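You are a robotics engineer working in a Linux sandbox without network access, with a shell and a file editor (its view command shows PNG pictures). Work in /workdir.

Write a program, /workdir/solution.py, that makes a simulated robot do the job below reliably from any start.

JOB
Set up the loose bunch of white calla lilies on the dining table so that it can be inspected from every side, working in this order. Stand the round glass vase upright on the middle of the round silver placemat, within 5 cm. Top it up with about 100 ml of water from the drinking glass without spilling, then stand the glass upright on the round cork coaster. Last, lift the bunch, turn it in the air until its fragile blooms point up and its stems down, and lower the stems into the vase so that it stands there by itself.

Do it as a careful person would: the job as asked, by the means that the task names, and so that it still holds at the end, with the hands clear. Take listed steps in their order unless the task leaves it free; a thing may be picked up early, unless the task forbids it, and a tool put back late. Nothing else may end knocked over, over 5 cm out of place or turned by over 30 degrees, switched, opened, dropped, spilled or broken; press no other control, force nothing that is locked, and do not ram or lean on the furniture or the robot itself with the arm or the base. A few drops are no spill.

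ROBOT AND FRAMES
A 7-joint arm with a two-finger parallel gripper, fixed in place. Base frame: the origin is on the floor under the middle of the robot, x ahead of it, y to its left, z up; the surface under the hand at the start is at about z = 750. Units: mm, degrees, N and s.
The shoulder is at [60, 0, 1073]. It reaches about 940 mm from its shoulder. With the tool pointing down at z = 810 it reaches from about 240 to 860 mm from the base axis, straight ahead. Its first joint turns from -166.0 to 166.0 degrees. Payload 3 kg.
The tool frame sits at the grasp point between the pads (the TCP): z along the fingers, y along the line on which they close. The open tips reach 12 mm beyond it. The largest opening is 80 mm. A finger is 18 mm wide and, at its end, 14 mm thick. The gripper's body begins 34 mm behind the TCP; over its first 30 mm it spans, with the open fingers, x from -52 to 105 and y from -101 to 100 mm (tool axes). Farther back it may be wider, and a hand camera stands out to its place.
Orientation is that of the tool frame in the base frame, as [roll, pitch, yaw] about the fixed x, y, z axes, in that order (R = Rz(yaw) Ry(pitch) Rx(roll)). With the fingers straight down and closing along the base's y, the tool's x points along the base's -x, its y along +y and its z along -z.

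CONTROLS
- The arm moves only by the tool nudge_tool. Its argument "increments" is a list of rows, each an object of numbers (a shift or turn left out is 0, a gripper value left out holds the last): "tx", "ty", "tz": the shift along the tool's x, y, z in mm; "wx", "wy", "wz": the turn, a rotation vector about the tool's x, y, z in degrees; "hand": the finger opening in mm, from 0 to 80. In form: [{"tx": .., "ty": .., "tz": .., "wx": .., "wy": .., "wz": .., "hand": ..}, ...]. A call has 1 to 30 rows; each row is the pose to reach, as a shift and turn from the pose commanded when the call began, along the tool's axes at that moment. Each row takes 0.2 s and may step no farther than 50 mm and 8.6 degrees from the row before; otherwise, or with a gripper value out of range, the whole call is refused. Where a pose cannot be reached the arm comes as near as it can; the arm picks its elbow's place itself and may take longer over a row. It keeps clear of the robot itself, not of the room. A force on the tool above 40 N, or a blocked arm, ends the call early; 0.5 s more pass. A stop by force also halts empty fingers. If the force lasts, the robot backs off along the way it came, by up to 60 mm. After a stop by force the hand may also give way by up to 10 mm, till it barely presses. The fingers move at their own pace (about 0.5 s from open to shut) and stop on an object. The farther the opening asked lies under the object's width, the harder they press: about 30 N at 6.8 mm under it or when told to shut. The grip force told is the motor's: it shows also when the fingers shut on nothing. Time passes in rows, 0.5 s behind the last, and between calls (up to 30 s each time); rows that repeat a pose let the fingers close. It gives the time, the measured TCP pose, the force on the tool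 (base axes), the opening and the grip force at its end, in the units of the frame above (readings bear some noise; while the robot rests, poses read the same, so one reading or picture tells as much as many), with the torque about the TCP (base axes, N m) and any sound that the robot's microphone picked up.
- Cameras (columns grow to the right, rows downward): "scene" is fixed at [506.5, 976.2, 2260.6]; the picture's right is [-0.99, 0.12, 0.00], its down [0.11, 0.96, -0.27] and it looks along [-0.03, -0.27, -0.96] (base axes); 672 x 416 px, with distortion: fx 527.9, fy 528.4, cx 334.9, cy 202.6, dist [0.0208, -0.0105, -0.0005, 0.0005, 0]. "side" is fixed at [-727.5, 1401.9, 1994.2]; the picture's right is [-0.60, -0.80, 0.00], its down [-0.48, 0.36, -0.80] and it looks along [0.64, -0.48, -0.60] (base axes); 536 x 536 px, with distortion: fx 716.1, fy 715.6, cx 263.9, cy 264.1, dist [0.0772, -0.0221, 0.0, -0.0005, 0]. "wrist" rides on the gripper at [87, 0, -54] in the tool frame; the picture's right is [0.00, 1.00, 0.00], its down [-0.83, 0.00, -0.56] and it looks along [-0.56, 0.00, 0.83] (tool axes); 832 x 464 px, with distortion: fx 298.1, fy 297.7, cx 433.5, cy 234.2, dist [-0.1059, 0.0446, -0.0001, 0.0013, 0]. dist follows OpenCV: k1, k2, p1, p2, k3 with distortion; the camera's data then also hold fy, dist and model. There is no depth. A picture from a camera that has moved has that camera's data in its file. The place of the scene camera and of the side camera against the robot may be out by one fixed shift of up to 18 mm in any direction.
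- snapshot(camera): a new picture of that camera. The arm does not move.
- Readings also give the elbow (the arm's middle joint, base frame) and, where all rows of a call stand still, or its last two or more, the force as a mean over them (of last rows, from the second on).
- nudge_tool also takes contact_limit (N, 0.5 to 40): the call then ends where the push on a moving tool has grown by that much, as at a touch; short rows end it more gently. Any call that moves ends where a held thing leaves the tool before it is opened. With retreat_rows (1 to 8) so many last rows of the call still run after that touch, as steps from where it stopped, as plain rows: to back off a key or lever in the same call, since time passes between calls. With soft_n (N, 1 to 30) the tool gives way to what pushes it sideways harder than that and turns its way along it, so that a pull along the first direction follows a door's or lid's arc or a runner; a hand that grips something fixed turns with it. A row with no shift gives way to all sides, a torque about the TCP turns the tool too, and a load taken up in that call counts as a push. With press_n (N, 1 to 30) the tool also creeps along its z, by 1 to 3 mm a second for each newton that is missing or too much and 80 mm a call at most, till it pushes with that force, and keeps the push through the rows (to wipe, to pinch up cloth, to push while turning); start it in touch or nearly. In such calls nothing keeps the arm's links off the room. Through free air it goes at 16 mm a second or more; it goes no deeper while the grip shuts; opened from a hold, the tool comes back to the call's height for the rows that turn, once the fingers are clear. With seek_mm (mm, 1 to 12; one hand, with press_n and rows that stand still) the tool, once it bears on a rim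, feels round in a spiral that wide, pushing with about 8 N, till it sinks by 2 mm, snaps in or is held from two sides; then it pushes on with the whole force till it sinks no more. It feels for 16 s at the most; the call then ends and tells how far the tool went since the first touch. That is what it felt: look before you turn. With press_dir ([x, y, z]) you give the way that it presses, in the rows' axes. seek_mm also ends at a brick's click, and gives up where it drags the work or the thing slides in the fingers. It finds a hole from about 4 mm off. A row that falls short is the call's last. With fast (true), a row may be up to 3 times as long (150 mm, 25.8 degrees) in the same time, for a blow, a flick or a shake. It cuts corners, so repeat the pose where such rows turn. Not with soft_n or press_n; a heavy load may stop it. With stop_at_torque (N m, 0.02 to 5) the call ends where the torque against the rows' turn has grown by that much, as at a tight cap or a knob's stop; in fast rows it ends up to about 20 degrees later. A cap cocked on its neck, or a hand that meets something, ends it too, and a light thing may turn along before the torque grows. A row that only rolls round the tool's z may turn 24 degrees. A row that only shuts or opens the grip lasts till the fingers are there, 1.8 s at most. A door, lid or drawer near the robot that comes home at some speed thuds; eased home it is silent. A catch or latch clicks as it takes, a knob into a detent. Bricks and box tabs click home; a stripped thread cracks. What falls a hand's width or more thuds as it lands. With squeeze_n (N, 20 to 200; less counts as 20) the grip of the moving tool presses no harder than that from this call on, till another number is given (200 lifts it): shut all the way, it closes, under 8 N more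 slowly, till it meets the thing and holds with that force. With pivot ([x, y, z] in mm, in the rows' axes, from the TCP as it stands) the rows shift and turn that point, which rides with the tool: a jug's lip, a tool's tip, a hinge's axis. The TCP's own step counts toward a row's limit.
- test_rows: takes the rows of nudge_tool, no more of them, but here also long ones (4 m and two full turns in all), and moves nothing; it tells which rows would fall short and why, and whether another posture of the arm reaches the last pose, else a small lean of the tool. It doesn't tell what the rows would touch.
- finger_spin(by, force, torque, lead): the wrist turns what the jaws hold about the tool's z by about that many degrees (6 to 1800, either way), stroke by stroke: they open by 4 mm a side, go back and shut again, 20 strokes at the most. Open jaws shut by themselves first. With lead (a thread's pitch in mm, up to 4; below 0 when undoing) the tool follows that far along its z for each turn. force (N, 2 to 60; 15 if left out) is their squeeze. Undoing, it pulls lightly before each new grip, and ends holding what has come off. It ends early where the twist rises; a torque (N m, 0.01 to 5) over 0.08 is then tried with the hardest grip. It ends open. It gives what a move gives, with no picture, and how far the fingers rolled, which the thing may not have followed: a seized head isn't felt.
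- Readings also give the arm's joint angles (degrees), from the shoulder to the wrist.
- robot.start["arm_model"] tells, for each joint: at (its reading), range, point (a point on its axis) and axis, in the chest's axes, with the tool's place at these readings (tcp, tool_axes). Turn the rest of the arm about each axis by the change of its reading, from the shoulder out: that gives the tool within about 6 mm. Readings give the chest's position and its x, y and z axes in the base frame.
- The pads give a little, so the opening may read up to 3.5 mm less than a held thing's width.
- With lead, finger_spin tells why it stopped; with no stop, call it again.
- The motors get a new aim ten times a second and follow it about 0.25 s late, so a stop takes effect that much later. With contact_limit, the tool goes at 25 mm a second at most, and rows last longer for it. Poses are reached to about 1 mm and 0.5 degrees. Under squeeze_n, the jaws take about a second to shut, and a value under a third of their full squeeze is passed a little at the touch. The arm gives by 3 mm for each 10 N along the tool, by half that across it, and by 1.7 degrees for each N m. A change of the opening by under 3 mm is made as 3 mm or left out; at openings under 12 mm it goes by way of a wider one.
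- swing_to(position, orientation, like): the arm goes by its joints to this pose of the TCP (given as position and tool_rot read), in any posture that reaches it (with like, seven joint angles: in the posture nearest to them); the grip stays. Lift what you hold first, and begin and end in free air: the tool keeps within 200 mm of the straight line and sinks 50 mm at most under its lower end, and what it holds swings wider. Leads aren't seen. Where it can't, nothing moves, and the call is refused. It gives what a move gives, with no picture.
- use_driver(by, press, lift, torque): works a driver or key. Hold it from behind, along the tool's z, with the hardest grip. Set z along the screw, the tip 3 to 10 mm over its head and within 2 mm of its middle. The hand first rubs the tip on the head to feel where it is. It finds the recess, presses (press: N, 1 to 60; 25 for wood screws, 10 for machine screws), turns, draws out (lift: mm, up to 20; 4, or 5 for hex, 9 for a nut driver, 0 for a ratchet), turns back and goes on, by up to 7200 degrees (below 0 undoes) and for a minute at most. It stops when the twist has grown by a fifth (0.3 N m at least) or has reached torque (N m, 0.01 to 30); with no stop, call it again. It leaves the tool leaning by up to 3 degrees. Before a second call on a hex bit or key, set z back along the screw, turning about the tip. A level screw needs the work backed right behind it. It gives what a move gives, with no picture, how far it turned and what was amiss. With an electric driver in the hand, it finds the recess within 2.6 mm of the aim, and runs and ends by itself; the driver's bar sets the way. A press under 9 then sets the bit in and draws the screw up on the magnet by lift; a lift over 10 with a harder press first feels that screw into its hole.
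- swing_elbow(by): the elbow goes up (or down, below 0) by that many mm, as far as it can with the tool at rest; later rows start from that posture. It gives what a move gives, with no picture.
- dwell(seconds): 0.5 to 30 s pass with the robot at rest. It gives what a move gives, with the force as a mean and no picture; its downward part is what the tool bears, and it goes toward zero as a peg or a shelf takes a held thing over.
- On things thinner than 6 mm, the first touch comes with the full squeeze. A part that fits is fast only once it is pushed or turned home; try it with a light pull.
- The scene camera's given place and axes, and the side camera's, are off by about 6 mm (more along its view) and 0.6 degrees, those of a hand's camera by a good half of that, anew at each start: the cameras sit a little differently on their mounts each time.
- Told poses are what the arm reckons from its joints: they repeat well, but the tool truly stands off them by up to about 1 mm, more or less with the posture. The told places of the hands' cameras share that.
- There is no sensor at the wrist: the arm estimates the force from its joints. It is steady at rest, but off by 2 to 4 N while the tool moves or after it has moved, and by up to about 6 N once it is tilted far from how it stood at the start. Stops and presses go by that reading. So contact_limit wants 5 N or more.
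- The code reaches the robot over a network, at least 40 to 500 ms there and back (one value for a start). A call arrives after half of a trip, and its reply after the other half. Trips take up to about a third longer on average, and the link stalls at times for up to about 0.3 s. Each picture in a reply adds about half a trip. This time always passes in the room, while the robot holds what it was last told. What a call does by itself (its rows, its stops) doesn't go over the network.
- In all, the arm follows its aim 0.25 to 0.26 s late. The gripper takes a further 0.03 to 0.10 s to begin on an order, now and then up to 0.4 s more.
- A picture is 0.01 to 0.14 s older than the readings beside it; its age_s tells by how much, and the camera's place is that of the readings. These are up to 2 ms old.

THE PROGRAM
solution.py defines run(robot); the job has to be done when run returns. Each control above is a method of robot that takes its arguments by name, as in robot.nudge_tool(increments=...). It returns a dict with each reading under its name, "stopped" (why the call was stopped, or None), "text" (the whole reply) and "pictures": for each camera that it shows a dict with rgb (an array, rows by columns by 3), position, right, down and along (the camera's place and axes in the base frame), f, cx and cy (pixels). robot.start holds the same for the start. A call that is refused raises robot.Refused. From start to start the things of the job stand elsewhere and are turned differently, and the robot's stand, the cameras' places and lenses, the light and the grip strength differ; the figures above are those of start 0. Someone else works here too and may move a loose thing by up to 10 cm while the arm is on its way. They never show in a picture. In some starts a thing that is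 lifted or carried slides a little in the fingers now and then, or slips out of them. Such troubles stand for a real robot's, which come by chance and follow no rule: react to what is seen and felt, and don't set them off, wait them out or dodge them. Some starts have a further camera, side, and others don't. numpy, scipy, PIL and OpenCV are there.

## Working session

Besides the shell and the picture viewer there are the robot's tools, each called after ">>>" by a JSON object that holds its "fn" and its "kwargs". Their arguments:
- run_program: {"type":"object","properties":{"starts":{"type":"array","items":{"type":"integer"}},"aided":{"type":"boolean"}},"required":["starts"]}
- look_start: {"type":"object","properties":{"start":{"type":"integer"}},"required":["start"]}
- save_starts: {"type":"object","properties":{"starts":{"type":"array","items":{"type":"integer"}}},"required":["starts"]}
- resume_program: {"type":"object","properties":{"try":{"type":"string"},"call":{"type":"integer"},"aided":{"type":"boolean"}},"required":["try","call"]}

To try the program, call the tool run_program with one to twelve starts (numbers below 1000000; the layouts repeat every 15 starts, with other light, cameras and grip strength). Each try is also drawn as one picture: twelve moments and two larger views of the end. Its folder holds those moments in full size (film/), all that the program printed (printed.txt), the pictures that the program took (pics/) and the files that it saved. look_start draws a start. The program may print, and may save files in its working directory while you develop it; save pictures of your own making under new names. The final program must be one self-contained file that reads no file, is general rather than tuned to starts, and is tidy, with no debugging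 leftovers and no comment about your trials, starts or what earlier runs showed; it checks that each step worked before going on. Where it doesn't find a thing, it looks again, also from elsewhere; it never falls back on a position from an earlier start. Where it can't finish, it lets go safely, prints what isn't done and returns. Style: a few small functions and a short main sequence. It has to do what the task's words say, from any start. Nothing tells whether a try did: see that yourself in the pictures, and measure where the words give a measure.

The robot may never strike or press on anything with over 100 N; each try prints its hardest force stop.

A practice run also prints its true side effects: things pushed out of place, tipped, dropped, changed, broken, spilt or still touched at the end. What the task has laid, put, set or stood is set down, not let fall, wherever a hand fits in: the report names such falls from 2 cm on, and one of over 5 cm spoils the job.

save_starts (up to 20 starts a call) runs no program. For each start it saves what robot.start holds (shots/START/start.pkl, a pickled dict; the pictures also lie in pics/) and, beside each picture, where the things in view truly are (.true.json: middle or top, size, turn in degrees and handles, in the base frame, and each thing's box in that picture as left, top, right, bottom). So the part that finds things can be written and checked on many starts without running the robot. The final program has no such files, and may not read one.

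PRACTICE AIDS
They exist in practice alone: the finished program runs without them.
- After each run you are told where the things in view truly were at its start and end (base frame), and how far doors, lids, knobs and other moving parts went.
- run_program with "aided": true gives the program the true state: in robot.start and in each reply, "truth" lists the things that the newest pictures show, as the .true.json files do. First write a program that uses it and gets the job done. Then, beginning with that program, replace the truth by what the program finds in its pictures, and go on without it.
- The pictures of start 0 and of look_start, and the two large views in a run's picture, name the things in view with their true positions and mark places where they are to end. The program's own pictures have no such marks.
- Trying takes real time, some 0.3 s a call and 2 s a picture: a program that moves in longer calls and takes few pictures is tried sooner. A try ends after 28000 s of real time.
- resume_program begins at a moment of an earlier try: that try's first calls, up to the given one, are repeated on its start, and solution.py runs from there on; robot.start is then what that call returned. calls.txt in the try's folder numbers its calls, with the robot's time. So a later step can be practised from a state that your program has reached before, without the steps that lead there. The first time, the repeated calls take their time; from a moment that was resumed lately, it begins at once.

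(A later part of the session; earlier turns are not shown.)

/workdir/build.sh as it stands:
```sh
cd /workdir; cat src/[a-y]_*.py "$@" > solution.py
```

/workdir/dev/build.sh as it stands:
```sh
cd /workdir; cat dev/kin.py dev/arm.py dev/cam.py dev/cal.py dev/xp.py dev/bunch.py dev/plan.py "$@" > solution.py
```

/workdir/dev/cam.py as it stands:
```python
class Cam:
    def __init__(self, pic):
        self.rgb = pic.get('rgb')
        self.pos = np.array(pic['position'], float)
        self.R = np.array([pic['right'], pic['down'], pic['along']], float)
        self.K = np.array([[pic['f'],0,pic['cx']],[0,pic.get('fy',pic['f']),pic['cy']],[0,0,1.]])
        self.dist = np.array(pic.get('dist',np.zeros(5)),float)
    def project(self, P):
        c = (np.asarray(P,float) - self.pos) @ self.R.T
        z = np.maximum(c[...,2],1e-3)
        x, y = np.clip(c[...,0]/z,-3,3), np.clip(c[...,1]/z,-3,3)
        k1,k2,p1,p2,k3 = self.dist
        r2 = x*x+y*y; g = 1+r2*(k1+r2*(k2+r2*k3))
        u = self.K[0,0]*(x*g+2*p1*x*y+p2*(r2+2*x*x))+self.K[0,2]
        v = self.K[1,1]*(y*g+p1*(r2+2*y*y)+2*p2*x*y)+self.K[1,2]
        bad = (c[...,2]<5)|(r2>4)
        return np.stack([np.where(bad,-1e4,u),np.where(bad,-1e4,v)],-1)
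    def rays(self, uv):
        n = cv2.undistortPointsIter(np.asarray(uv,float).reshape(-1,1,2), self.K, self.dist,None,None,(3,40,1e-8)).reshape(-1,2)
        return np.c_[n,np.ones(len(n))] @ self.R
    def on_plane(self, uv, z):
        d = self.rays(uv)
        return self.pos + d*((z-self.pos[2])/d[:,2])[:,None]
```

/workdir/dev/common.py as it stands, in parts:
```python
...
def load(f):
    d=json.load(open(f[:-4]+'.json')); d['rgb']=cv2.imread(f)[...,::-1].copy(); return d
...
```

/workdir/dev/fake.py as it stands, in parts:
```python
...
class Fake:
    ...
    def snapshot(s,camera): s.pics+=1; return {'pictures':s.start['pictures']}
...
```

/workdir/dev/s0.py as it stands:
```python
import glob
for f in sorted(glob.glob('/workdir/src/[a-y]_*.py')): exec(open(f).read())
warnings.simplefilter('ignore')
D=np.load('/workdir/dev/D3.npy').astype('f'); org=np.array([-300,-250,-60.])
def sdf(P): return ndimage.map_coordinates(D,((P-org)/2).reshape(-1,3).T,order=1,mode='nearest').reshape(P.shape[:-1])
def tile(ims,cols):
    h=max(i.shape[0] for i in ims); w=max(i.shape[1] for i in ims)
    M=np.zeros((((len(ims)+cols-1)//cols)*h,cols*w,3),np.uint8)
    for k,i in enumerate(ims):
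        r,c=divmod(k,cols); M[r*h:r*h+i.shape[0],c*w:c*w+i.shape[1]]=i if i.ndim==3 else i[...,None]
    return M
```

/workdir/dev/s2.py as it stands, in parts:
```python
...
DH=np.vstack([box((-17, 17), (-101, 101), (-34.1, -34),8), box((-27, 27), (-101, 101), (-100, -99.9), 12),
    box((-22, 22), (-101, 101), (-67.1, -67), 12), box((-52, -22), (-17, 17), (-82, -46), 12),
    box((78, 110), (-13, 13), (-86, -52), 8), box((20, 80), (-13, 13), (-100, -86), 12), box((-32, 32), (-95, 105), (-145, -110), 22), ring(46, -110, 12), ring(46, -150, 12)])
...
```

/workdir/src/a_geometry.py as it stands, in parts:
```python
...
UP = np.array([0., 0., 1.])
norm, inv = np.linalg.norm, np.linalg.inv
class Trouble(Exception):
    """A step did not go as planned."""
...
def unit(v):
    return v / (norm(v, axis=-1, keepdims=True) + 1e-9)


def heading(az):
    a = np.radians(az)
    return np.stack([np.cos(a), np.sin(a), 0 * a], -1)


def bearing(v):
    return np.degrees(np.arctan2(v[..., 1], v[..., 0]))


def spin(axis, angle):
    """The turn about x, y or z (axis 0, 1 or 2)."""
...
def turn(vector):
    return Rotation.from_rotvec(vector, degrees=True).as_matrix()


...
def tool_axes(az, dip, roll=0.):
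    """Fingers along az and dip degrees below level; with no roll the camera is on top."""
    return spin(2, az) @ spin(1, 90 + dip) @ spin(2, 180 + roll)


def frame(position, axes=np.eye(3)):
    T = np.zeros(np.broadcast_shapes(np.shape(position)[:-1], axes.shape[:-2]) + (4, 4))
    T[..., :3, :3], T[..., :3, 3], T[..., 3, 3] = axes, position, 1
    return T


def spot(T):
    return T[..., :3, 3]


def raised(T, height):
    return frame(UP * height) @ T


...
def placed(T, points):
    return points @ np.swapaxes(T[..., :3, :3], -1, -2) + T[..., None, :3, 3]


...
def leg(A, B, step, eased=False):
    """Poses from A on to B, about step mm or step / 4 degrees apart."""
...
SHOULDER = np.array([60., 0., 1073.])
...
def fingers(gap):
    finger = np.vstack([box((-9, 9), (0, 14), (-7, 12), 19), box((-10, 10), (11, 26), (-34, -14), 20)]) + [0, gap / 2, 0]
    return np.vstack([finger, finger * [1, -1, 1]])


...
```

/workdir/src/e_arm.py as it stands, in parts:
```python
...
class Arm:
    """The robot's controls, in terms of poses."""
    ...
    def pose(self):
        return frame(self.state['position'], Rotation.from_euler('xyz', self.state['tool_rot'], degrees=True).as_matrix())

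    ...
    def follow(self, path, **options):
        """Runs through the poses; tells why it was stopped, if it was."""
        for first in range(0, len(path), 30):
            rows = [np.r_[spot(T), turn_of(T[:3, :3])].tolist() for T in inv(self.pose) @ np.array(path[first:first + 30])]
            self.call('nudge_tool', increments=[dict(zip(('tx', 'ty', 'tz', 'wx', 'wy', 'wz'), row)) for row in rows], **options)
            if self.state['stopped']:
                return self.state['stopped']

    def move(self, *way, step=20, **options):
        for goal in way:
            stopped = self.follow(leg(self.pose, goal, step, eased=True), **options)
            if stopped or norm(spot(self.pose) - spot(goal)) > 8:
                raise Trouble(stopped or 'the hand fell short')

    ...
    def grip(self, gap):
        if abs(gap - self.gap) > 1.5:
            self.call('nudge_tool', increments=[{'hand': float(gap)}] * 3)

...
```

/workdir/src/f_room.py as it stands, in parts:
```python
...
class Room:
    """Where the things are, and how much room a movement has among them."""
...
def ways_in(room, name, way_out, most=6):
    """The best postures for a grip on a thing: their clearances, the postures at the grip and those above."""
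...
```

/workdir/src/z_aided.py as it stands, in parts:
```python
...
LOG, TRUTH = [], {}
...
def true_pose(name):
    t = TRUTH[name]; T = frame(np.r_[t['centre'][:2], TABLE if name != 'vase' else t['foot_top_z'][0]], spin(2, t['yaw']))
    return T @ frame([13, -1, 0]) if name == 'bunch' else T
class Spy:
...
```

```bash
cd /workdir; export OMP_NUM_THREADS=1 OPENBLAS_NUM_THREADS=1; cat > dev/s3.py <<'E'
import sys
exec(open('/workdir/dev/s2.py').read().split("if __name__")[0])
for az in range(-180,180,8):
    row=[]
    for h in (20,35,50,60,70,80,90):
        best=(-99,0,0,0)
        for dip in np.arange(-8,40,4):
          for roll in range(-30,31,6):
            for s in (6,):
                R=tool_axes(az+180,dip,roll); T=frame(UP*h-R[:,2]*s,R); P=placed(T,DH); F=placed(T,fingers(76))
                tb=min(P[:,2].min(),spot(T)[2]+(252 if dip<0 else 147)*np.sin(np.radians(dip))-48)-4
                if tb<0: continue
                c=min(sdf(P).min(),sdf(F).min()+8,tb+8)
                if c>best[0]: best=(c,dip,roll)
        row.append('%3.0f d%3.0f r%3.0f'%best[:3])
    if max(float(r.split()[0]) for r in row)>0: print('%4d'%az,' | '.join(row))
E
python3 dev/s3.py
```

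```text
-180  -4 d 36 r  6 |  -3 d 24 r -6 |  -1 d 12 r 18 |   3 d  4 r 18 |   3 d  0 r 18 |   1 d -4 r 18 |   2 d -8 r  0
-172  -5 d 36 r  6 |   0 d 28 r 12 |   1 d 16 r 12 |   4 d  0 r 12 |   3 d -4 r 12 |   1 d  0 r 18 |   1 d -8 r -6
-164  -5 d 36 r  6 |  -1 d 28 r  6 |   0 d 20 r 12 |   1 d 16 r 12 |   2 d -4 r-12 |   1 d  4 r 12 |   2 d -4 r 12
-156  -6 d 36 r  6 |  -3 d 24 r  0 |  -1 d 20 r  6 |   0 d  0 r -6 |   2 d -4 r -6 |   1 d -4 r-18 |   1 d -8 r  0
-148 -10 d 36 r 18 |  -4 d 24 r  0 |  -3 d  8 r -6 |   2 d  0 r -6 |   5 d -4 r-12 |   1 d -4 r-12 |   2 d -8 r-12
-140 -13 d 36 r  6 |  -6 d 24 r-18 |  -5 d 12 r-12 |  -2 d  4 r-18 |   0 d  0 r-18 |   1 d -4 r-18 |   0 d -8 r-18
-108 -11 d 36 r-12 |  -7 d 24 r  6 |  -3 d 12 r 12 |   2 d  4 r 18 |   1 d  0 r 18 |  -1 d -4 r 18 |  -2 d -8 r 18
-100  -6 d 36 r -6 |  -5 d 28 r  0 |   2 d 12 r 12 |   7 d  0 r 12 |   5 d -4 r 12 |   2 d -4 r 12 |   0 d -8 r 12
 -92  -2 d 36 r -6 |  -3 d 24 r  0 |   6 d  8 r  6 |  10 d  0 r 12 |   8 d -4 r 12 |   6 d -4 r 12 |   4 d -8 r 12
 -84  -2 d 36 r -6 |  -1 d 28 r -6 |   8 d  8 r  6 |  11 d  0 r  6 |  12 d  0 r 12 |  11 d -4 r  6 |   7 d -4 r  6
 -76  -5 d 36 r  0 |  -1 d 24 r -6 |  10 d  8 r  0 |  11 d  0 r  0 |  12 d  0 r  6 |  11 d -4 r  6 |   8 d -8 r  6
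 -68  -5 d 36 r  0 |  -2 d 24 r -6 |   9 d  8 r  0 |  12 d  0 r  0 |  11 d  0 r  0 |  10 d -4 r  6 |   7 d -8 r  6
 -60  -6 d 36 r  0 |  -4 d 24 r -6 |   8 d  8 r -6 |  11 d  0 r -6 |   9 d  0 r  0 |   7 d -4 r  0 |   3 d -8 r  6
 -52  -5 d 36 r-18 |  -2 d 24 r-12 |   6 d 12 r-12 |  10 d  0 r -6 |   8 d -4 r -6 |   4 d -4 r -6 |   1 d -8 r  0
 -44  -6 d 36 r -6 |  -2 d 24 r-12 |   4 d 12 r-18 |   8 d  0 r-12 |   6 d -4 r-12 |   2 d -4 r -6 |  -1 d -8 r -6
 -36  -6 d 36 r 18 |  -4 d 24 r-18 |   4 d 12 r-18 |   6 d  0 r-12 |   6 d -4 r-12 |   1 d -4 r-12 |  -3 d -8 r-12
 -28  -3 d 36 r-18 |  -4 d 24 r 18 |   2 d 12 r-18 |   1 d  8 r-24 |  -1 d  4 r-24 |  -2 d -4 r-18 |  -3 d -8 r-18
   4  -6 d 36 r -6 |  -4 d 32 r-12 |  -2 d 12 r 18 |  -1 d  8 r 18 |   2 d  0 r 18 |  -0 d -4 r 18 |  -2 d -8 r 12
  12  -6 d 36 r-18 |  -5 d 32 r-24 |  -0 d  8 r  6 |   2 d  8 r 12 |   3 d  0 r 12 |   0 d -4 r 12 |  -2 d -8 r 12
  20  -5 d 36 r  6 |  -5 d 32 r  6 |   1 d  8 r  0 |   2 d  4 r  0 |   4 d  0 r  0 |   2 d -4 r  0 |   0 d -8 r  0
  28  -5 d 36 r 12 |  -4 d 24 r 18 |   1 d  8 r -6 |   3 d  4 r -6 |   3 d -4 r -6 |   2 d -4 r  0 |  -1 d -8 r  0
  36  -2 d 36 r 18 |  -3 d 28 r 18 |   2 d 12 r-12 |   2 d  4 r-12 |   3 d -4 r-12 |   1 d -4 r -6 |  -2 d -8 r -6
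  44  -4 d 36 r 18 |  -1 d 24 r 18 |   2 d 12 r 18 |   2 d  8 r-18 |   2 d  0 r-18 |   1 d -4 r-18 |  -1 d -8 r-12
  52  -1 d 36 r 18 |  -0 d 28 r 18 |   4 d 12 r 18 |   2 d  8 r 18 |   2 d  4 r-24 |  -1 d  0 r-24 |  -2 d -8 r-18
  60  -2 d 36 r 12 |   2 d 24 r 12 |   4 d 12 r 12 |   4 d  4 r 18 |   2 d  0 r 18 |   1 d -4 r 18 |  -1 d -4 r-30
  68  -2 d 36 r  6 |   1 d 24 r 12 |   4 d  8 r  6 |   7 d  0 r 12 |   6 d -4 r 12 |   1 d -4 r 18 |  -2 d -8 r 12
  76  -2 d 36 r  6 |   2 d 24 r  6 |   4 d 12 r  6 |   7 d  0 r  6 |   7 d -4 r  6 |   3 d -4 r 12 |  -0 d -8 r 12
  84  -3 d 36 r 12 |  -0 d 24 r  6 |   5 d  8 r  0 |   6 d  4 r  0 |   8 d -4 r  0 |   2 d  0 r  6 |   2 d -8 r  6
  92  -3 d 36 r  6 |  -1 d 28 r  0 |   5 d  8 r -6 |   6 d  0 r -6 |   6 d -4 r -6 |   2 d -4 r -6 |   1 d -8 r  0
 100  -4 d 36 r 12 |  -3 d 24 r  0 |   3 d 12 r-12 |   6 d  0 r-12 |   5 d -4 r-12 |   1 d -4 r -6 |  -1 d -8 r -6
 108  -3 d 36 r 12 |  -3 d 28 r -6 |   4 d 12 r-18 |   5 d  4 r-18 |   3 d  0 r-18 |   0 d -4 r-18 |  -0 d -8 r-12
 116  -2 d 36 r 12 |  -1 d 24 r 12 |   1 d 16 r 12 |   2 d  0 r 12 |   1 d  4 r 12 |  -0 d -4 r 12 |  -1 d -8 r 18
 124  -3 d 36 r 12 |  -0 d 28 r  6 |   1 d 12 r  6 |   3 d  8 r  6 |   3 d  0 r  6 |   2 d -4 r  6 |  -0 d -8 r  6
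 132  -3 d 36 r  0 |  -1 d 24 r  0 |   1 d 16 r  0 |   3 d  4 r  0 |   4 d -4 r  0 |   2 d -4 r  0 |  -1 d -8 r  0
 140  -4 d 36 r  0 |  -1 d 24 r -6 |   1 d 12 r -6 |   2 d  4 r -6 |   4 d -4 r -6 |  -0 d -4 r -6 |  -2 d -8 r-12
 148  -2 d 36 r 12 |  -1 d 24 r-12 |  -0 d 16 r-12 |   2 d  4 r-12 |   3 d -4 r-12 |  -1 d -4 r-12 |  -2 d -8 r-12
 156  -4 d 36 r  0 |  -3 d 28 r 12 |  -2 d 16 r-18 |   2 d  4 r-18 |   2 d  0 r-18 |   0 d -4 r-18 |  -3 d -8 r-18
 164  -4 d 36 r  6 |  -3 d 28 r-12 |  -2 d 16 r 24 |   2 d  0 r 12 |  -2 d  0 r 12 |  -1 d -4 r 18 |  -3 d -8 r 18
 172  -4 d 36 r 12 |  -2 d 28 r-12 |  -2 d 12 r 18 |  -0 d  8 r 24 |   3 d -4 r 12 |  -0 d -4 r 12 |  -1 d -8 r  6
```

```bash
cd /workdir; cat > dev/x1.py <<'E'
def show(robot,arm,tag,G):
    robot.snapshot(camera='scene'); t=TRUTH['bunch']; r=arm.state; B=arm.pose@inv(G)
    print(tag,r['time'],'gap',r['finger_gap'],'rigid tilt %.0f'%np.degrees(np.arccos(B[2,2])),'true',t['tilt'],'yaw %.0f'%bearing(B[:3,0]),t['yaw'],'centre off',(t['centre']-placed(B,np.array([[-13,1,153.]]))[0]).round())
def run(robot):
    warnings.simplefilter('ignore')
    robot=Spy(robot); robot.tag='bunch'; arm=Arm(robot); robot.snapshot(camera='scene')
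    B=true_pose('bunch'); arm.grip(0); G=inv(B)@arm.pose; show(robot,arm,'shut',G)
    def leaning(tilt,up): 
        axis=heading(25+90); p=spot(G)+np.array([0,0,up])
        return B@frame(p,turn(axis*tilt))@frame(-spot(G))@G
    for tilt,up in ((5,20),(10,40),(15,60),(20,80),(25,100),(30,120),(35,140),(25,150)):
        arm.move(leaning(tilt,up),step=3); show(robot,arm,tilt,G)
    for k in range(2):
        arm.move(leaning(25,250),step=30); arm.move(leaning(25,150),step=30); show(robot,arm,'shake',G)
    for tilt,up in ((15,150),(5,150)):
        arm.move(leaning(tilt,up),step=3); show(robot,arm,tilt,G)
E
sh build.sh src/z_aided.py dev/x1.py
```

```text
(no output)
```

>>> {"fn": "resume_program", "kwargs": {"try": "runs/021_start0", "call": 89, "aided": true}}

```text
start 0: the program ran to its end; ended at 179 s after 29 calls; force stops 0; side effects: lilies is still touched; picture: runs/024_start0/film.png
truly, at the start (base frame, mm): glass vase middle [310.0, 500.0, 805.0], turned -90.0 degrees; round placemat middle [616.0, 484.0, 751.0], turned -90.0 degrees; drinking glass middle [178.0, 259.0, 805.0], turned -179.0 degrees; cork coaster middle [136.0, 401.0, 753.0], turned -156.0 degrees; calla lily bunch middle [399.0, 842.0, 903.0], turned -90.0 degrees; glass vase top [310.0, 500.0, 757.0], turned -90.0 degrees
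truly, at the end (base frame, mm): glass vase middle [615.0, 484.0, 806.0], turned -113.0 degrees; round placemat middle [616.0, 484.0, 751.0], turned -90.0 degrees; drinking glass middle [131.0, 401.0, 811.0], turned -165.0 degrees; cork coaster middle [136.0, 401.0, 753.0], turned -156.0 degrees; calla lily bunch middle [388.0, 832.0, 1031.0], turned -80.0 degrees; glass vase top [615.0, 484.0, 759.0], turned -113.0 degrees; laptop lid middle [821.0, 755.0, 872.0], turned to 101.5 degrees (shut 0.0, open 105.0)
truly, parts that move: laptop lid turns from 0 (shut) to 105 (open) degrees: 101.5 at the start, 101.5 to 101.5 on the way, 101.5 at the end; escape key slides from 0 (shut) to 2 (open) mm: -0 at the start, -0 to -0 on the way, -0 at the end; dim key slides from 0 (shut) to 2 (open) mm: -0 at the start, -0 to -0 on the way, -0 at the end; bright key slides from 0 (shut) to 2 (open) mm: -0 at the start, -0 to -0 on the way, -0 at the end; mute key slides from 0 (shut) to 2 (open) mm: -0 at the start, -0 to -0 on the way, -0 at the end; record key slides from 0 (shut) to 2 (open) mm: -0 at the start, -0 to -0 on the way, -0 at the end; grave key slides from 0 (shut) to 2 (open) mm: -0 at the start, -0 to -0 on the way, -0 at the end; 1 key slides from 0 (shut) to 2 (open) mm: -0 at the start, -0 to -0 on the way, -0 at the end
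shut 146.2 gap 12.1 rigid tilt 0 true 0 yaw -90 -89.0 centre off [ 0. -1.  0.]
5 149.1 gap 12.3 rigid tilt 5 true 12 yaw -90 -80.0 centre off [-12.  -7. -25.]
10 151.3 gap 12.3 rigid tilt 10 true 8 yaw -90 -80.0 centre off [-13.  -5. -25.]
15 154.2 gap 12.3 rigid tilt 15 true 7 yaw -91 -80.0 centre off [-14.  -3. -25.]
20 156.2 gap 12.3 rigid tilt 20 true 9 yaw -91 -80.0 centre off [-16.  -1. -24.]
25 158.3 gap 12.3 rigid tilt 25 true 13 yaw -92 -80.0 centre off [-16.   1. -24.]
30 160.4 gap 12.3 rigid tilt 30 true 18 yaw -93 -80.0 centre off [-16.   3. -23.]
35 162.4 gap 12.3 rigid tilt 35 true 23 yaw -95 -81.0 centre off [-18.   5. -22.]
25 165.9 gap 12.3 rigid tilt 25 true 13 yaw -92 -80.0 centre off [-16.   1. -24.]
shake 168.8 gap 12.3 rigid tilt 25 true 13 yaw -92 -80.0 centre off [-16.   1. -25.]
shake 171.6 gap 12.6 rigid tilt 25 true 11 yaw -92 -80.0 centre off [-16.   1. -28.]
15 175.1 gap 12.6 rigid tilt 15 true 7 yaw -91 -80.0 centre off [-14.  -4. -29.]
5 178.5 gap 12.6 rigid tilt 5 true 13 yaw -90 -80.0 centre off [-12.  -8. -30.]
```

```bash
cd /workdir; export OMP_NUM_THREADS=1 OPENBLAS_NUM_THREADS=1; sed -n 66,78p runs/021_start0/calls.txt; cat > dev/s4.py <<'E'
import sys,json
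exec(open('/workdir/dev/s2.py').read().split("if __name__")[0])
def layout(i):
    T={}
    for c in ('scene','side','wrist'):
        for t in json.load(open(f'/workdir/shots/{i}/pics/000_{c}.true.json'))['things']:
            if 'centre' in t: T[t['name']]=t
    P=lambda n:frame(np.r_[T[n]['centre'][:2],750],spin(2,T[n]['yaw']))
    room=Room(spot(P('glass vase'))-SHOULDER,dict(mat=P('round placemat'),vase=raised(P('round placemat'),2),glass=raised(P('cork coaster'),6),bunch=P('calla lily bunch')@frame([13,-1,0])))
    return room
if __name__=='__main__':
  for i in (0,1,2,6,14,5,12):
    room=layout(i); print('layout',i)
    for az in range(-100,-27,8):
        row=[]
        for h,dip in ((50,10),(56,4),(62,0),(68,0)):
            R=tool_axes(az+180,dip,-(az+68)*0.45); G=frame(UP*h-R[:,2]*6,R); u=heading(az)
            way=room['bunch']@np.array([frame(u*b+UP*up)@G for b,up in ((0,0),(80,0),(150,10),(170,250))])
            c,q,ab=ways_in(room,'bunch',way)
            hb=min(sdf(placed(frame(u*b)@G,DH)).min() for b in range(0,150,10))
            row.append('%3.0f arm %4.1f %-32s'%(hb,c.max() if len(c) else 0,q[0].round().astype(int) if len(c) else ''))
        print(az,'|'.join(row))
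E
python3 dev/s4.py | cut -c1-200
```

```text
66 120.5 s nudge_tool
67 120.5 s snapshot
68 122.2 s swing_to
69 123.6 s swing_to
70 123.7 s snapshot
71 123.8 s snapshot
72 125.5 s swing_to
73 125.5 s snapshot
74 125.6 s snapshot
75 127.8 s swing_to
76 129.4 s swing_to
77 131.1 s swing_to
78 132.7 s nudge_tool
layout 0
-100   1 arm  0.0                                 |  6 arm  0.0                                 |  6 arm  0.0                                 |  4 arm  0.0                                 
-92   8 arm  0.0                                 | 10 arm  0.0                                 | 11 arm  0.0                                 | 11 arm  0.0                                 
-84   9 arm  0.0                                 | 10 arm  0.0                                 | 11 arm  0.0                                 | 11 arm  0.0                                 
-76   7 arm  0.0                                 | 10 arm  0.0                                 | 12 arm  0.0                                 | 12 arm  0.0                                 
-68   5 arm  0.0                                 | 11 arm  0.0                                 | 12 arm  0.0                                 | 12 arm  0.0                                 
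-60   4 arm  0.0                                 | 11 arm  0.0                                 | 11 arm  0.0                                 |  9 arm  0.0                                 
-52   4 arm  0.0                                 |  9 arm  0.0                                 |  9 arm  0.0                                 |  7 arm  0.0                                 
-44   4 arm  0.0                                 |  7 arm  0.0                                 |  7 arm  0.0                                 |  5 arm  0.0                                 
-36  -2 arm  0.0                                 | -2 arm  0.0                                 | -2 arm  0.0                                 | -3 arm  0.0                                 
-28 -14 arm  0.0                                 |-14 arm  0.0                                 |-14 arm  0.0                                 |-15 arm  0.0                                 
layout 1
-100   1 arm  0.0                                 |  6 arm  0.0                                 |  6 arm  0.0                                 |  4 arm  0.0                                 
-92   8 arm  0.0                                 | 10 arm  0.0                                 | 11 arm  0.0                                 | 11 arm  0.0                                 
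-84   9 arm  0.0                                 | 10 arm  0.0                                 | 11 arm  0.0                                 | 11 arm  0.0                                 
-76   7 arm  0.0                                 | 10 arm  0.0                                 | 12 arm  0.0                                 | 12 arm  0.0                                 
-68   5 arm  0.0                                 | 11 arm  0.0                                 | 12 arm  0.0                                 | 12 arm  0.0                                 
-60   4 arm  0.0                                 | 11 arm  0.0                                 | 11 arm  0.0                                 |  9 arm  0.0                                 
-52   4 arm  0.0                                 |  9 arm  0.0                                 |  9 arm  0.0                                 |  7 arm  0.0                                 
-44   4 arm  0.0                                 |  7 arm  0.0                                 |  7 arm  0.0                                 |  5 arm  0.0                                 
-36  -2 arm  0.0                                 | -2 arm  0.0                                 | -2 arm  0.0                                 | -3 arm  0.0                                 
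-28 -14 arm  0.0                                 |-14 arm  0.0                                 |-14 arm  0.0                                 |-15 arm  0.0                                 
layout 2
-100   1 arm  0.0                                 |  6 arm  0.0                                 |  6 arm  0.0                                 |  4 arm  0.0                                 
-92   8 arm  0.0                                 | 10 arm  0.0                                 | 11 arm  0.0                                 | 11 arm  0.0                                 
-84   9 arm  0.0                                 | 10 arm  0.0                                 | 11 arm  0.0                                 | 11 arm  0.0                                 
-76   7 arm  0.0                                 | 10 arm  0.0                                 | 12 arm  0.0                                 | 12 arm  0.0                                 
-68   5 arm  0.0                                 | 11 arm  0.0                                 | 12 arm  0.0                                 | 12 arm  3.1 [ 87  86  -7  37 -99  65 -53]   
-60   4 arm  0.0                                 | 11 arm  0.0                                 | 11 arm  0.0                                 |  9 arm  0.0                                 
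-52   4 arm  0.0                                 |  9 arm  0.0                                 |  9 arm  0.0                                 |  7 arm  0.0                                 
-44   4 arm  0.0                                 |  7 arm  0.0                                 |  7 arm  0.0                                 |  5 arm  0.0                                 
-36  -2 arm  0.0                                 | -2 arm  0.0                                 | -2 arm  0.0                                 | -3 arm  0.0                                 
-28 -14 arm  0.0                                 |-14 arm  0.0                                 |-14 arm  0.0                                 |-15 arm  0.0                                 
layout 6
-100   1 arm  0.0                                 |  6 arm  0.0                                 |  6 arm  0.0                                 |  4 arm  0.0                                 
-92   8 arm  0.0                                 | 10 arm  0.0                                 | 11 arm  0.0                                 | 11 arm  0.0                                 
-84   9 arm  0.0                                 | 10 arm  0.0                                 | 11 arm  0.0                                 | 11 arm  0.0                                 
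-76   7 arm  0.0                                 | 10 arm  0.0                                 | 12 arm  0.0                                 | 12 arm  0.0                                 
-68   5 arm  0.0                                 | 11 arm  0.0                                 | 12 arm  0.0                                 | 12 arm  0.0                                 
-60   4 arm  0.0                                 | 11 arm  0.0                                 | 11 arm  0.0                                 |  9 arm  0.0                                 
-52   4 arm  0.0                                 |  9 arm  0.0                                 |  9 arm  0.0                                 |  7 arm  0.0                                 
-44   4 arm  0.0                                 |  7 arm  0.0                                 |  7 arm  0.0                                 |  5 arm  0.0                                 
-36  -2 arm  0.0                                 | -2 arm  0.0                                 | -2 arm  0.0                                 | -3 arm  0.0                                 
-28 -14 arm  0.0                                 |-14 arm  0.0                                 |-14 arm  0.0                                 |-15 arm  0.0                                 
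layout 14
-100   1 arm  0.0                                 |  6 arm  0.0                                 |  6 arm  0.0                                 |  4 arm  0.0                                 
-92   8 arm  0.0                                 | 10 arm  0.0                                 | 11 arm  0.0                                 | 11 arm  0.0                                 
-84   9 arm  0.0                                 | 10 arm  0.0                                 | 11 arm  0.0                                 | 11 arm  0.0                                 
-76   7 arm  0.0                                 | 10 arm  0.0                                 | 12 arm  0.0                                 | 12 arm  0.0                                 
-68   5 arm  0.0                                 | 11 arm  0.0                                 | 12 arm  0.0                                 | 12 arm  3.1 [  86   84    6   42 -110   73  -53]
-60   4 arm  0.0                                 | 11 arm  0.0                                 | 11 arm  0.0                                 |  9 arm  0.0                                 
-52   4 arm  0.0                                 |  9 arm  0.0                                 |  9 arm  0.0                                 |  7 arm  0.0                                 
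-44   4 arm  0.0                                 |  7 arm  0.0                                 |  7 arm  0.0                                 |  5 arm  0.0                                 
-36  -2 arm  0.0                                 | -2 arm  0.0                                 | -2 arm  0.0                                 | -3 arm  0.0                                 
-28 -14 arm  0.0                                 |-14 arm  0.0                                 |-14 arm  0.0                                 |-15 arm  0.0                                 
layout 5
-100   1 arm  0.0                                 |  6 arm  0.0                                 |  6 arm  0.0                                 |  4 arm  0.0                                 
-92   8 arm  0.0                                 | 10 arm  0.0                                 | 11 arm  0.0                                 | 11 arm  0.0                                 
-84   9 arm 17.3 [  4  79 -17  50 -72  69 -47]   | 10 arm  3.8 [ -15   83   25   48 -117   89  -47]| 11 arm  0.0                                 | 11 arm  0.0                                 
-76   7 arm 13.3 [ -22   74   28   64 -120   81  -47]| 10 arm 14.6 [ -16   74   19   62 -117   82  -44]| 12 arm 12.7 [  -6   74    2   60 -105   77  -41]| 12 arm 16.3 [  -6   73    1   61 -104   77  -
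-68   5 arm  0.0                                 | 11 arm  4.0 [ -21   70   22   71 -126   78  -44]| 12 arm  8.1 [ -15   69   13   70 -123   78  -41]| 12 arm  7.2 [ -22   71   24   72 -131   83  -44]
-60   4 arm  0.0                                 | 11 arm  0.0                                 | 11 arm  0.0                                 |  9 arm  0.0                                 
-52   4 arm  0.0                                 |  9 arm  0.0                                 |  9 arm  0.0                                 |  7 arm  0.0                                 
-44   4 arm  0.0                                 |  7 arm  0.0                                 |  7 arm  0.0                                 |  5 arm  0.0                                 
-36  -2 arm  0.0                                 | -2 arm  0.0                                 | -2 arm  0.0                                 | -3 arm  0.0                                 
-28 -14 arm  0.0                                 |-14 arm  0.0                                 |-14 arm  0.0                                 |-15 arm  0.0                                 
layout 12
-100   1 arm  0.0                                 |  6 arm  4.8 [-54  58  53 145  87  43  10]   |  6 arm  8.8 [-52  57  50 145  86  50  10]   |  4 arm  9.3 [ -6  34  11 146 104  84  13]   
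-92   8 arm  0.0                                 | 10 arm  8.2 [ 129  -56 -129  143   75   46   16]| 11 arm 10.6 [-36  46  38 141  84  64  13]   | 11 arm 12.3 [-27  40  29 142  88  72  13]   
-84   9 arm  4.8 [ 102  -94 -125  146  -22   22   82]| 10 arm 12.7 [ 47  45 -37 139 105 110  16]   | 11 arm 12.1 [ -8  38  12 137  85  83  13]   | 11 arm 14.9 [ 48  47 -39 138 105 116  16]   
-76   7 arm 11.2 [-39  48  44 137  61  53  22]   | 10 arm 14.7 [ 117  -75 -122  139   26   39   43]| 12 arm 12.7 [-53  63  52 136  47  52  28]   | 12 arm 16.4 [-53  61  52 137  48  52  28]   
-68   5 arm 17.5 [-57  68  57 136  23  43  43]   | 11 arm 16.3 [-59  73  56 134  22  47  43]   | 12 arm 13.1 [-62  78  57 134  17  49  46]   | 12 arm 17.5 [ 118  -77 -122  134   18   49   46]
-60   4 arm 21.2 [-61  79  59 132   0  50  55]   | 11 arm 16.1 [-64  87  60 130  -4  54  58]   | 11 arm 12.8 [ 116  -87 -121  128    1   56   55]|  9 arm 17.0 [ 116  -86 -120  129    1   56   55]
-52   4 arm 18.1 [-62  88  62 126 -14  60  61]   |  9 arm 14.2 [-62  90  61 124  -9  63  58]   |  9 arm 11.7 [-61  89  60 123  -4  66  55]   |  7 arm 14.7 [ 119  -88 -119  123   -3   65   55]
-44   4 arm 10.2 [-60  93  64 120 -20  70  61]   |  7 arm  8.0 [-59  94  63 117 -14  73  58]   |  7 arm  7.8 [-58  93  62 116  -9  75  55]   |  5 arm  8.9 [ 120  -95 -116  117  -12   75   58]
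-36  -2 arm  0.0                                 | -2 arm  0.0                                 | -2 arm  0.0                                 | -3 arm  0.0                                 
-28 -14 arm  0.0                                 |-14 arm  0.0                                 |-14 arm  0.0                                 |-15 arm  0.0                                 
```

```bash
cd /workdir; cat > dev/x1.py <<'E'
STEM=np.array([(29,26,106),(34,30,112),(40,36,120),(45.5,41.5,128),(51.5,47.5,136),(55.5,54,144),(58.5,60,152)])
def grip_pose(flip,h,az,dip,s,droll=0):
    S=STEM; f=lambda z:np.array([np.interp(z,S[:,2],S[:,k]) for k in range(3)])
    a,d=np.radians(az),np.radians(dip); z=-np.array([np.cos(a)*np.cos(d),np.sin(a)*np.cos(d),np.sin(d)])
    y=unit(np.cross(z,f(h+5)-f(h-5)))*flip
    return frame(f(h)-z*s,np.stack([np.cross(y,z),y,z],-1)@spin(2,droll))
def show(robot,arm,tag,G,cam='scene'):
    robot.snapshot(camera=cam); t=TRUTH['bunch']; r=arm.state; B=arm.pose@inv(G)
    print(tag,'gap',r['finger_gap'],'tilt',t['tilt'],'yaw %.0f'%(t['yaw']-bearing(B[:3,0])),'off',(t['centre']-placed(B,np.array([[-13,1,153.]]))[0]).round(),end=' | ')
def trial(robot,arm,*par):
    robot.snapshot(camera='scene'); B=true_pose('bunch'); G=grip_pose(*par); print(par,end=' ')
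    if TRUTH['bunch']['tilt']>2: raise Trouble('tipped')
    back=frame(heading(par[2])*22)
    arm.move(B@back@G,step=5); arm.move(B@G,step=3); show(robot,arm,'at',G,'wrist')
    arm.grip(0); T=arm.pose; arm.move(raised(T,18),step=3); arm.move(raised(T,50),step=8); arm.move(raised(T,22),step=8); show(robot,arm,'up',G); print()
    arm.move(T,step=3); arm.grip(24); robot.snapshot(camera='scene'); arm.move(true_pose('bunch')@back@G,step=4)
def run(robot):
    warnings.simplefilter('ignore')
    robot=Spy(robot); robot.tag='bunch'; arm=Arm(robot)
    for par in ((1,128,12,-17.5,3),(1,122,13,-16,3),(1,128,12,-17.5,0),(1,122,13,-16,0),(1,128,12,-17.5,6)):
        trial(robot,arm,*par)
E
sh build.sh src/z_aided.py dev/x1.py
```

```text
(no output)
```

>>> {"fn": "resume_program", "kwargs": {"try": "runs/021_start0", "call": 87, "aided": true}}

```text
start 0: the program crashed; ended at 153 s after 8 calls; force stops 0; side effects: lilies is still touched; picture: runs/025_start0/film.png
truly, at the start (base frame, mm): glass vase middle [310.0, 500.0, 805.0], turned -90.0 degrees; round placemat middle [616.0, 484.0, 751.0], turned -90.0 degrees; drinking glass middle [178.0, 259.0, 805.0], turned -179.0 degrees; cork coaster middle [136.0, 401.0, 753.0], turned -156.0 degrees; calla lily bunch middle [399.0, 842.0, 903.0], turned -90.0 degrees; glass vase top [310.0, 500.0, 757.0], turned -90.0 degrees
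truly, at the end (base frame, mm): glass vase middle [615.0, 484.0, 806.0], turned -113.0 degrees; round placemat middle [616.0, 484.0, 751.0], turned -90.0 degrees; drinking glass middle [131.0, 401.0, 811.0], turned -165.0 degrees; cork coaster middle [136.0, 401.0, 753.0], turned -156.0 degrees; calla lily bunch middle [392.0, 832.0, 868.0], turned -93.0 degrees; glass vase top [615.0, 484.0, 759.0], turned -113.0 degrees; laptop lid middle [821.0, 755.0, 872.0], turned to 101.5 degrees (shut 0.0, open 105.0); escape key middle [807.0, 614.0, 766.0], slid to -0.0 (shut 0.0, open 2.0); dim key middle [816.0, 631.0, 765.0], slid to -0.0 (shut 0.0, open 2.0); bright key middle [826.0, 649.0, 765.0], slid to -0.0 (shut 0.0, open 2.0); mute key middle [836.0, 666.0, 765.0], slid to -0.0 (shut 0.0, open 2.0); record key middle [845.0, 683.0, 765.0], slid to -0.0 (shut 0.0, open 2.0); grave key middle [821.0, 605.0, 766.0], slid to -0.0 (shut 0.0, open 2.0); 1 key middle [831.0, 622.0, 765.0], slid to -0.0 (shut 0.0, open 2.0); live key middle [855.0, 701.0, 765.0], slid to -0.0 (shut 0.0, open 2.0)
truly, parts that move: dial turns from 0 (shut) to 355 (open) degrees: 0 at the start, 0 to 0 on the way, 0 at the end; escape key slides from 0 (shut) to 2 (open) mm: -0 at the start, -0 to -0 on the way, -0 at the end; grave key slides from 0 (shut) to 2 (open) mm: -0 at the start, -0 to -0 on the way, -0 at the end; dim key slides from 0 (shut) to 2 (open) mm: -0 at the start, -0 to -0 on the way, -0 at the end; tab key slides from 0 (shut) to 2 (open) mm: -0 at the start, -0 to -0 on the way, -0 at the end; 1 key slides from 0 (shut) to 2 (open) mm: -0 at the start, -0 to -0 on the way, -0 at the end; caps lock key slides from 0 (shut) to 2 (open) mm: -0 at the start, -0 to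 -0 on the way, -0 at the end; bright key slides from 0 (shut) to 2 (open) mm: -0 at the start, -0 to -0 on the way, -0 at the end
(1, 128, 12, -17.5, 3) at gap 26.4 tilt 0 yaw -0 off [-0.  0.  0.] | Traceback (most recent call last):
  File "<frozen runpy>", line 203, in _run_module_as_main
  File "<frozen runpy>", line 88, in _run_code
  File "solution.py", line 921, in run
    trial(robot,arm,*par)
    ~~~~~^^^^^^^^^^^^^^^^
  File "solution.py", line 915, in trial
    arm.grip(0); T=arm.pose; arm.move(raised(T,18),step=3); arm.move(raised(T,50),step=8); arm.move(raised(T,22),step=8); show(robot,arm,'up',G); print()
                                                                                           ~~~~~~~~^^^^^^^^^^^^^^^^^^^^^
  File "solution.py", line 407, in move
    raise Trouble(stopped or 'the hand fell short')
<run_path>.Trouble: the hand fell short
```

```bash
cd /workdir; cat runs/018_start1/printed.txt | tail -8 | cut -c1-200; ls runs/022_start0/film runs/022_start0/pics | head -40; python3 - <<'E'
import cv2
im=cv2.imread('/workdir/runs/022_start0/film.png'); print(im.shape)
cv2.imwrite('/workdir/dev/m.png',cv2.resize(im[600:],None,fx=1.2,fy=1.2))
E
```

```text
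down 5 [582.0, 460.0, 899.0] gap 0.0 18.4 F [-0.3, -2.2, -4.1]  | [33.0, 819.0, 863.0] yaw -56.0 tilt 155 z [629.0, 1097.0] | [565.0, 535.0, 806.0] yaw -90.0 tilt 0 z [752.0, 861.0]
down 0 [582.0, 460.0, 895.0] gap 0.0 18.3 F [1.0, -1.8, -4.5]  | [33.0, 819.0, 863.0] yaw -56.0 tilt 155 z [629.0, 1097.0] | [565.0, 535.0, 806.0] yaw -90.0 tilt 0 z [752.0, 861.0]
open [582.0, 460.0, 895.0] gap 25.9 0.0 F [2.1, -2.3, -3.8]  | [33.0, 819.0, 863.0] yaw -56.0 tilt 155 z [629.0, 1097.0]
out [574.0, 430.0, 894.0] gap 25.9 0.1 F [0.8, -0.5, -3.6]  | [33.0, 819.0, 863.0] yaw -56.0 tilt 155 z [629.0, 1097.0]
out [553.0, 394.0, 895.0] gap 25.9 0.1 F [0.6, -3.4, -4.7]  | [33.0, 819.0, 863.0] yaw -56.0 tilt 155 z [629.0, 1097.0]
out [527.0, 371.0, 909.0] gap 25.9 0.0 F [-0.5, -1.6, -4.6]  | [33.0, 819.0, 863.0] yaw -56.0 tilt 155 z [629.0, 1097.0]
out [501.0, 340.0, 936.0] gap 25.9 0.2 F [1.2, -1.2, -3.8]  | [33.0, 819.0, 863.0] yaw -56.0 tilt 155 z [629.0, 1097.0]
out [501.0, 340.0, 1184.0] gap 25.9 0.1 F [0.8, -3.0, -3.7]  | [33.0, 819.0, 863.0] yaw -56.0 tilt 155 z [629.0, 1097.0]
runs/022_start0/film:
00_0s.png
01_22s.png
02_36s.png
03_58s.png
04_78s.png
05_104s.png
06_117s.png
07_138s.png
08_149s.png
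09_164s.png
10_179s.png
11_184s.png

runs/022_start0/pics:
112_scene.json
112_scene.png
115_scene.json
115_scene.png
118_scene.json
118_scene.png
121_scene.json
121_scene.png
124_scene.json
124_scene.png
127_scene.json
127_scene.png
132_scene.json
132_scene.png
135_scene.json
135_scene.png
(1000, 1280, 3)
```

View /workdir/dev/m.png

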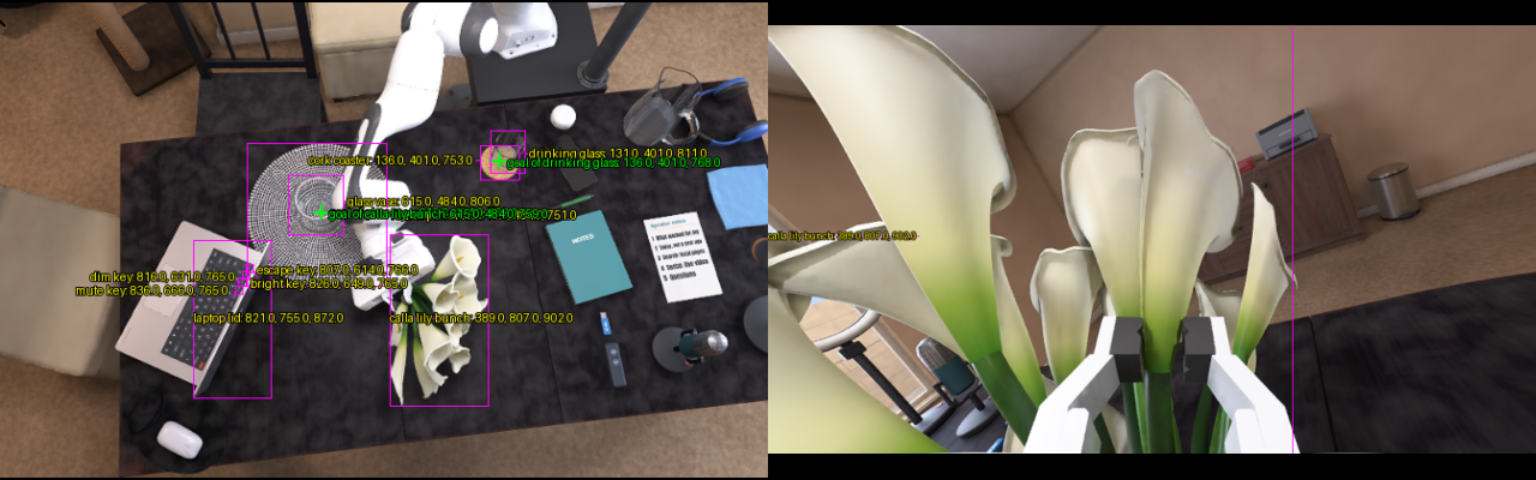

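```bash
cd /workdir; python3 - <<'E'
s=open('dev/x1.py').read()
a=s.index('def trial')
s=s[:a]+'''def trial(robot,arm,*par):
    robot.snapshot(camera='scene'); B=true_pose('bunch'); G=grip_pose(*par); print(par,end=' ')
    if TRUTH['bunch']['tilt']>2: print('tipped'); return
    back=frame(heading(par[2])*22)
    arm.move(B@back@G,step=5); arm.move(B@G,step=3); show(robot,arm,'at',G,'wrist')
    arm.grip(0); T=arm.pose
    for up in (14,26):
        arm.follow(leg(arm.pose,raised(T,up),3)); show(robot,arm,up,G)
        if TRUTH['bunch']['tilt']>7: break
    else:
        arm.follow([raised(T,up) for up in (34,42,34,26,34,42,34,26)]); show(robot,arm,'shake',G)
    print()
    arm.follow(leg(arm.pose,T,3)); arm.grip(24); robot.snapshot(camera='scene')
    if TRUTH['bunch']['tilt']<3: arm.move(true_pose('bunch')@back@G,step=4)
def run(robot):
    warnings.simplefilter('ignore')
    robot=Spy(robot); robot.tag='bunch'; arm=Arm(robot)
    for par in ((1,122,13,-16,3),(1,122,13,-16,0),(1,117,14,-15,3),(1,122,13,-16,6),(1,128,12,-17.5,0),(1,128,12,-17.5,6)):
        trial(robot,arm,*par)
'''
open('dev/x1.py','w').write(s)
E
sh build.sh src/z_aided.py dev/x1.py
```

```text
(no output)
```

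>>> {"fn": "resume_program", "kwargs": {"try": "runs/021_start0", "call": 87, "aided": true}}

```text
start 0: the program ran to its end; ended at 240 s after 90 calls; force stops 0; side effects: none; picture: runs/026_start0/film.png
truly, at the start (base frame, mm): glass vase middle [310.0, 500.0, 805.0], turned -90.0 degrees; round placemat middle [616.0, 484.0, 751.0], turned -90.0 degrees; drinking glass middle [178.0, 259.0, 805.0], turned -179.0 degrees; cork coaster middle [136.0, 401.0, 753.0], turned -156.0 degrees; calla lily bunch middle [399.0, 842.0, 903.0], turned -90.0 degrees; glass vase top [310.0, 500.0, 757.0], turned -90.0 degrees
truly, at the end (base frame, mm): glass vase middle [622.0, 480.0, 806.0], turned -111.0 degrees; round placemat middle [616.0, 484.0, 751.0], turned -90.0 degrees; drinking glass middle [131.0, 401.0, 811.0], turned -165.0 degrees; cork coaster middle [136.0, 401.0, 753.0], turned -156.0 degrees; calla lily bunch middle [366.0, 823.0, 903.0], turned -81.0 degrees; glass vase top [622.0, 480.0, 759.0], turned -111.0 degrees; laptop lid middle [821.0, 755.0, 872.0], turned to 101.5 degrees (shut 0.0, open 105.0); escape key middle [807.0, 614.0, 766.0], slid to -0.0 (shut 0.0, open 2.0); dim key middle [816.0, 631.0, 765.0], slid to -0.0 (shut 0.0, open 2.0); bright key middle [826.0, 649.0, 765.0], slid to -0.0 (shut 0.0, open 2.0); mute key middle [836.0, 666.0, 765.0], slid to -0.0 (shut 0.0, open 2.0); grave key middle [821.0, 605.0, 766.0], slid to -0.0 (shut 0.0, open 2.0); 1 key middle [831.0, 622.0, 765.0], slid to -0.0 (shut 0.0, open 2.0); record key middle [845.0, 683.0, 765.0], slid to -0.0 (shut 0.0, open 2.0); 2 key middle [840.0, 639.0, 765.0], slid to -0.0 (shut 0.0, open 2.0); live key middle [855.0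, 701.0, 765.0], slid to -0.0 (shut 0.0, open 2.0)
truly, parts that move: laptop lid turns from 0 (shut) to 105 (open) degrees: 101.5 at the start, 101.5 to 101.5 on the way, 101.5 at the end; escape key slides from 0 (shut) to 2 (open) mm: -0 at the start, -0 to -0 on the way, -0 at the end; dim key slides from 0 (shut) to 2 (open) mm: -0 at the start, -0 to -0 on the way, -0 at the end; bright key slides from 0 (shut) to 2 (open) mm: -0 at the start, -0 to -0 on the way, -0 at the end; mute key slides from 0 (shut) to 2 (open) mm: -0 at the start, -0 to -0 on the way, -0 at the end; grave key slides from 0 (shut) to 2 (open) mm: -0 at the start, -0 to -0 on the way, -0 at the end; record key slides from 0 (shut) to 2 (open) mm: -0 at the start, -0 to -0 on the way, -0 at the end; 1 key slides from 0 (shut) to 2 (open) mm: -0 at the start, -0 to -0 on the way, -0 at the end
(1, 122, 13, -16, 3) at gap 26.4 tilt 0 yaw -1 off [-0. -0.  0.] | 14 gap 9.4 tilt 2 yaw 0 off [-1. -2.  1.] | 26 gap 9.4 tilt 2 yaw -0 off [-0. -1.  0.] | shake gap 9.4 tilt 2 yaw 0 off [ 0. -2.  1.] | 
(1, 122, 13, -16, 0) at gap 24.3 tilt 0 yaw -2 off [-0. -1.  1.] | 14 gap 9.4 tilt 4 yaw -1 off [ 1. -1.  2.] | 26 gap 9.4 tilt 3 yaw -1 off [ 1. -1.  2.] | shake gap 9.4 tilt 3 yaw -1 off [ 2. -0.  2.] | 
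(1, 117, 14, -15, 3) at gap 24.3 tilt 0 yaw -1 off [0. 0. 1.] | 14 gap 9.4 tilt 3 yaw 1 off [ 1. -1.  2.] | 26 gap 9.4 tilt 4 yaw 1 off [-0. -1.  2.] | shake gap 9.4 tilt 3 yaw -0 off [ 0. -1.  2.] | 
(1, 122, 13, -16, 6) at gap 24.3 tilt 0 yaw -0 off [-0.  0.  1.] | 14 gap 9.4 tilt 1 yaw 2 off [-3. -2.  1.] | 26 gap 9.4 tilt 1 yaw 2 off [-3. -2.  1.] | shake gap 9.2 tilt 1 yaw 2 off [-3. -2.  2.] | 
(1, 128, 12, -17.5, 0) at gap 24.2 tilt 0 yaw -1 off [ 1. -1.  1.] | 14 gap 9.4 tilt 3 yaw -0 off [ 1. -2.  1.] | 26 gap 9.4 tilt 3 yaw -0 off [ 0. -1.  2.] | shake gap 9.4 tilt 2 yaw -0 off [ 0. -1.  1.] | 
(1, 128, 12, -17.5, 6) at gap 24.3 tilt 0 yaw -0 off [ 0. -0.  1.] | 14 gap 9.4 tilt 0 yaw 3 off [-3. -3.  2.] | 26 gap 9.4 tilt 0 yaw 3 off [-4. -3.  1.] | shake gap 9.4 tilt 0 yaw 3 off [-3. -3.  1.] | 
  MOVED vase [ 6. -4.  0.] in bunch t 240.3 tcp [425. 746. 876.] from [616.0, 484.0, 806.0] yaw -113.0 -111.0
```

```bash
cd /workdir; python3 - <<'E'
s=open('dev/x1.py').read()
a=s.index('def run')
s=s[:a]+'''def run(robot):
    warnings.simplefilter('ignore')
    robot=Spy(robot); robot.tag='bunch'; arm=Arm(robot); par=(1,122,13,-16,5)
    robot.snapshot(camera='scene'); B=true_pose('bunch'); G=grip_pose(*par)
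    arm.move(B@frame(heading(par[2])*22)@G,step=5); arm.move(B@G,step=3); show(robot,arm,'at',G,'wrist')
    arm.grip(0); T=arm.pose; show(robot,arm,'shut',G,'wrist'); print()
    for up,step in ((18,3),(50,8),(140,8),(60,20),(200,30),(140,30)):
        arm.follow(leg(arm.pose,raised(T,up),step,True)); show(robot,arm,up,G); print()
    T=arm.pose
    for d in ([150,-200,0],[0,0,0],[150,-200,0],[0,0,0]):
        arm.follow(leg(arm.pose,frame(d)@T,20,True)); show(robot,arm,d,G); print()
'''
open('dev/x1.py','w').write(s)
E
sh build.sh src/z_aided.py dev/x1.py
```

```text
(no output)
```

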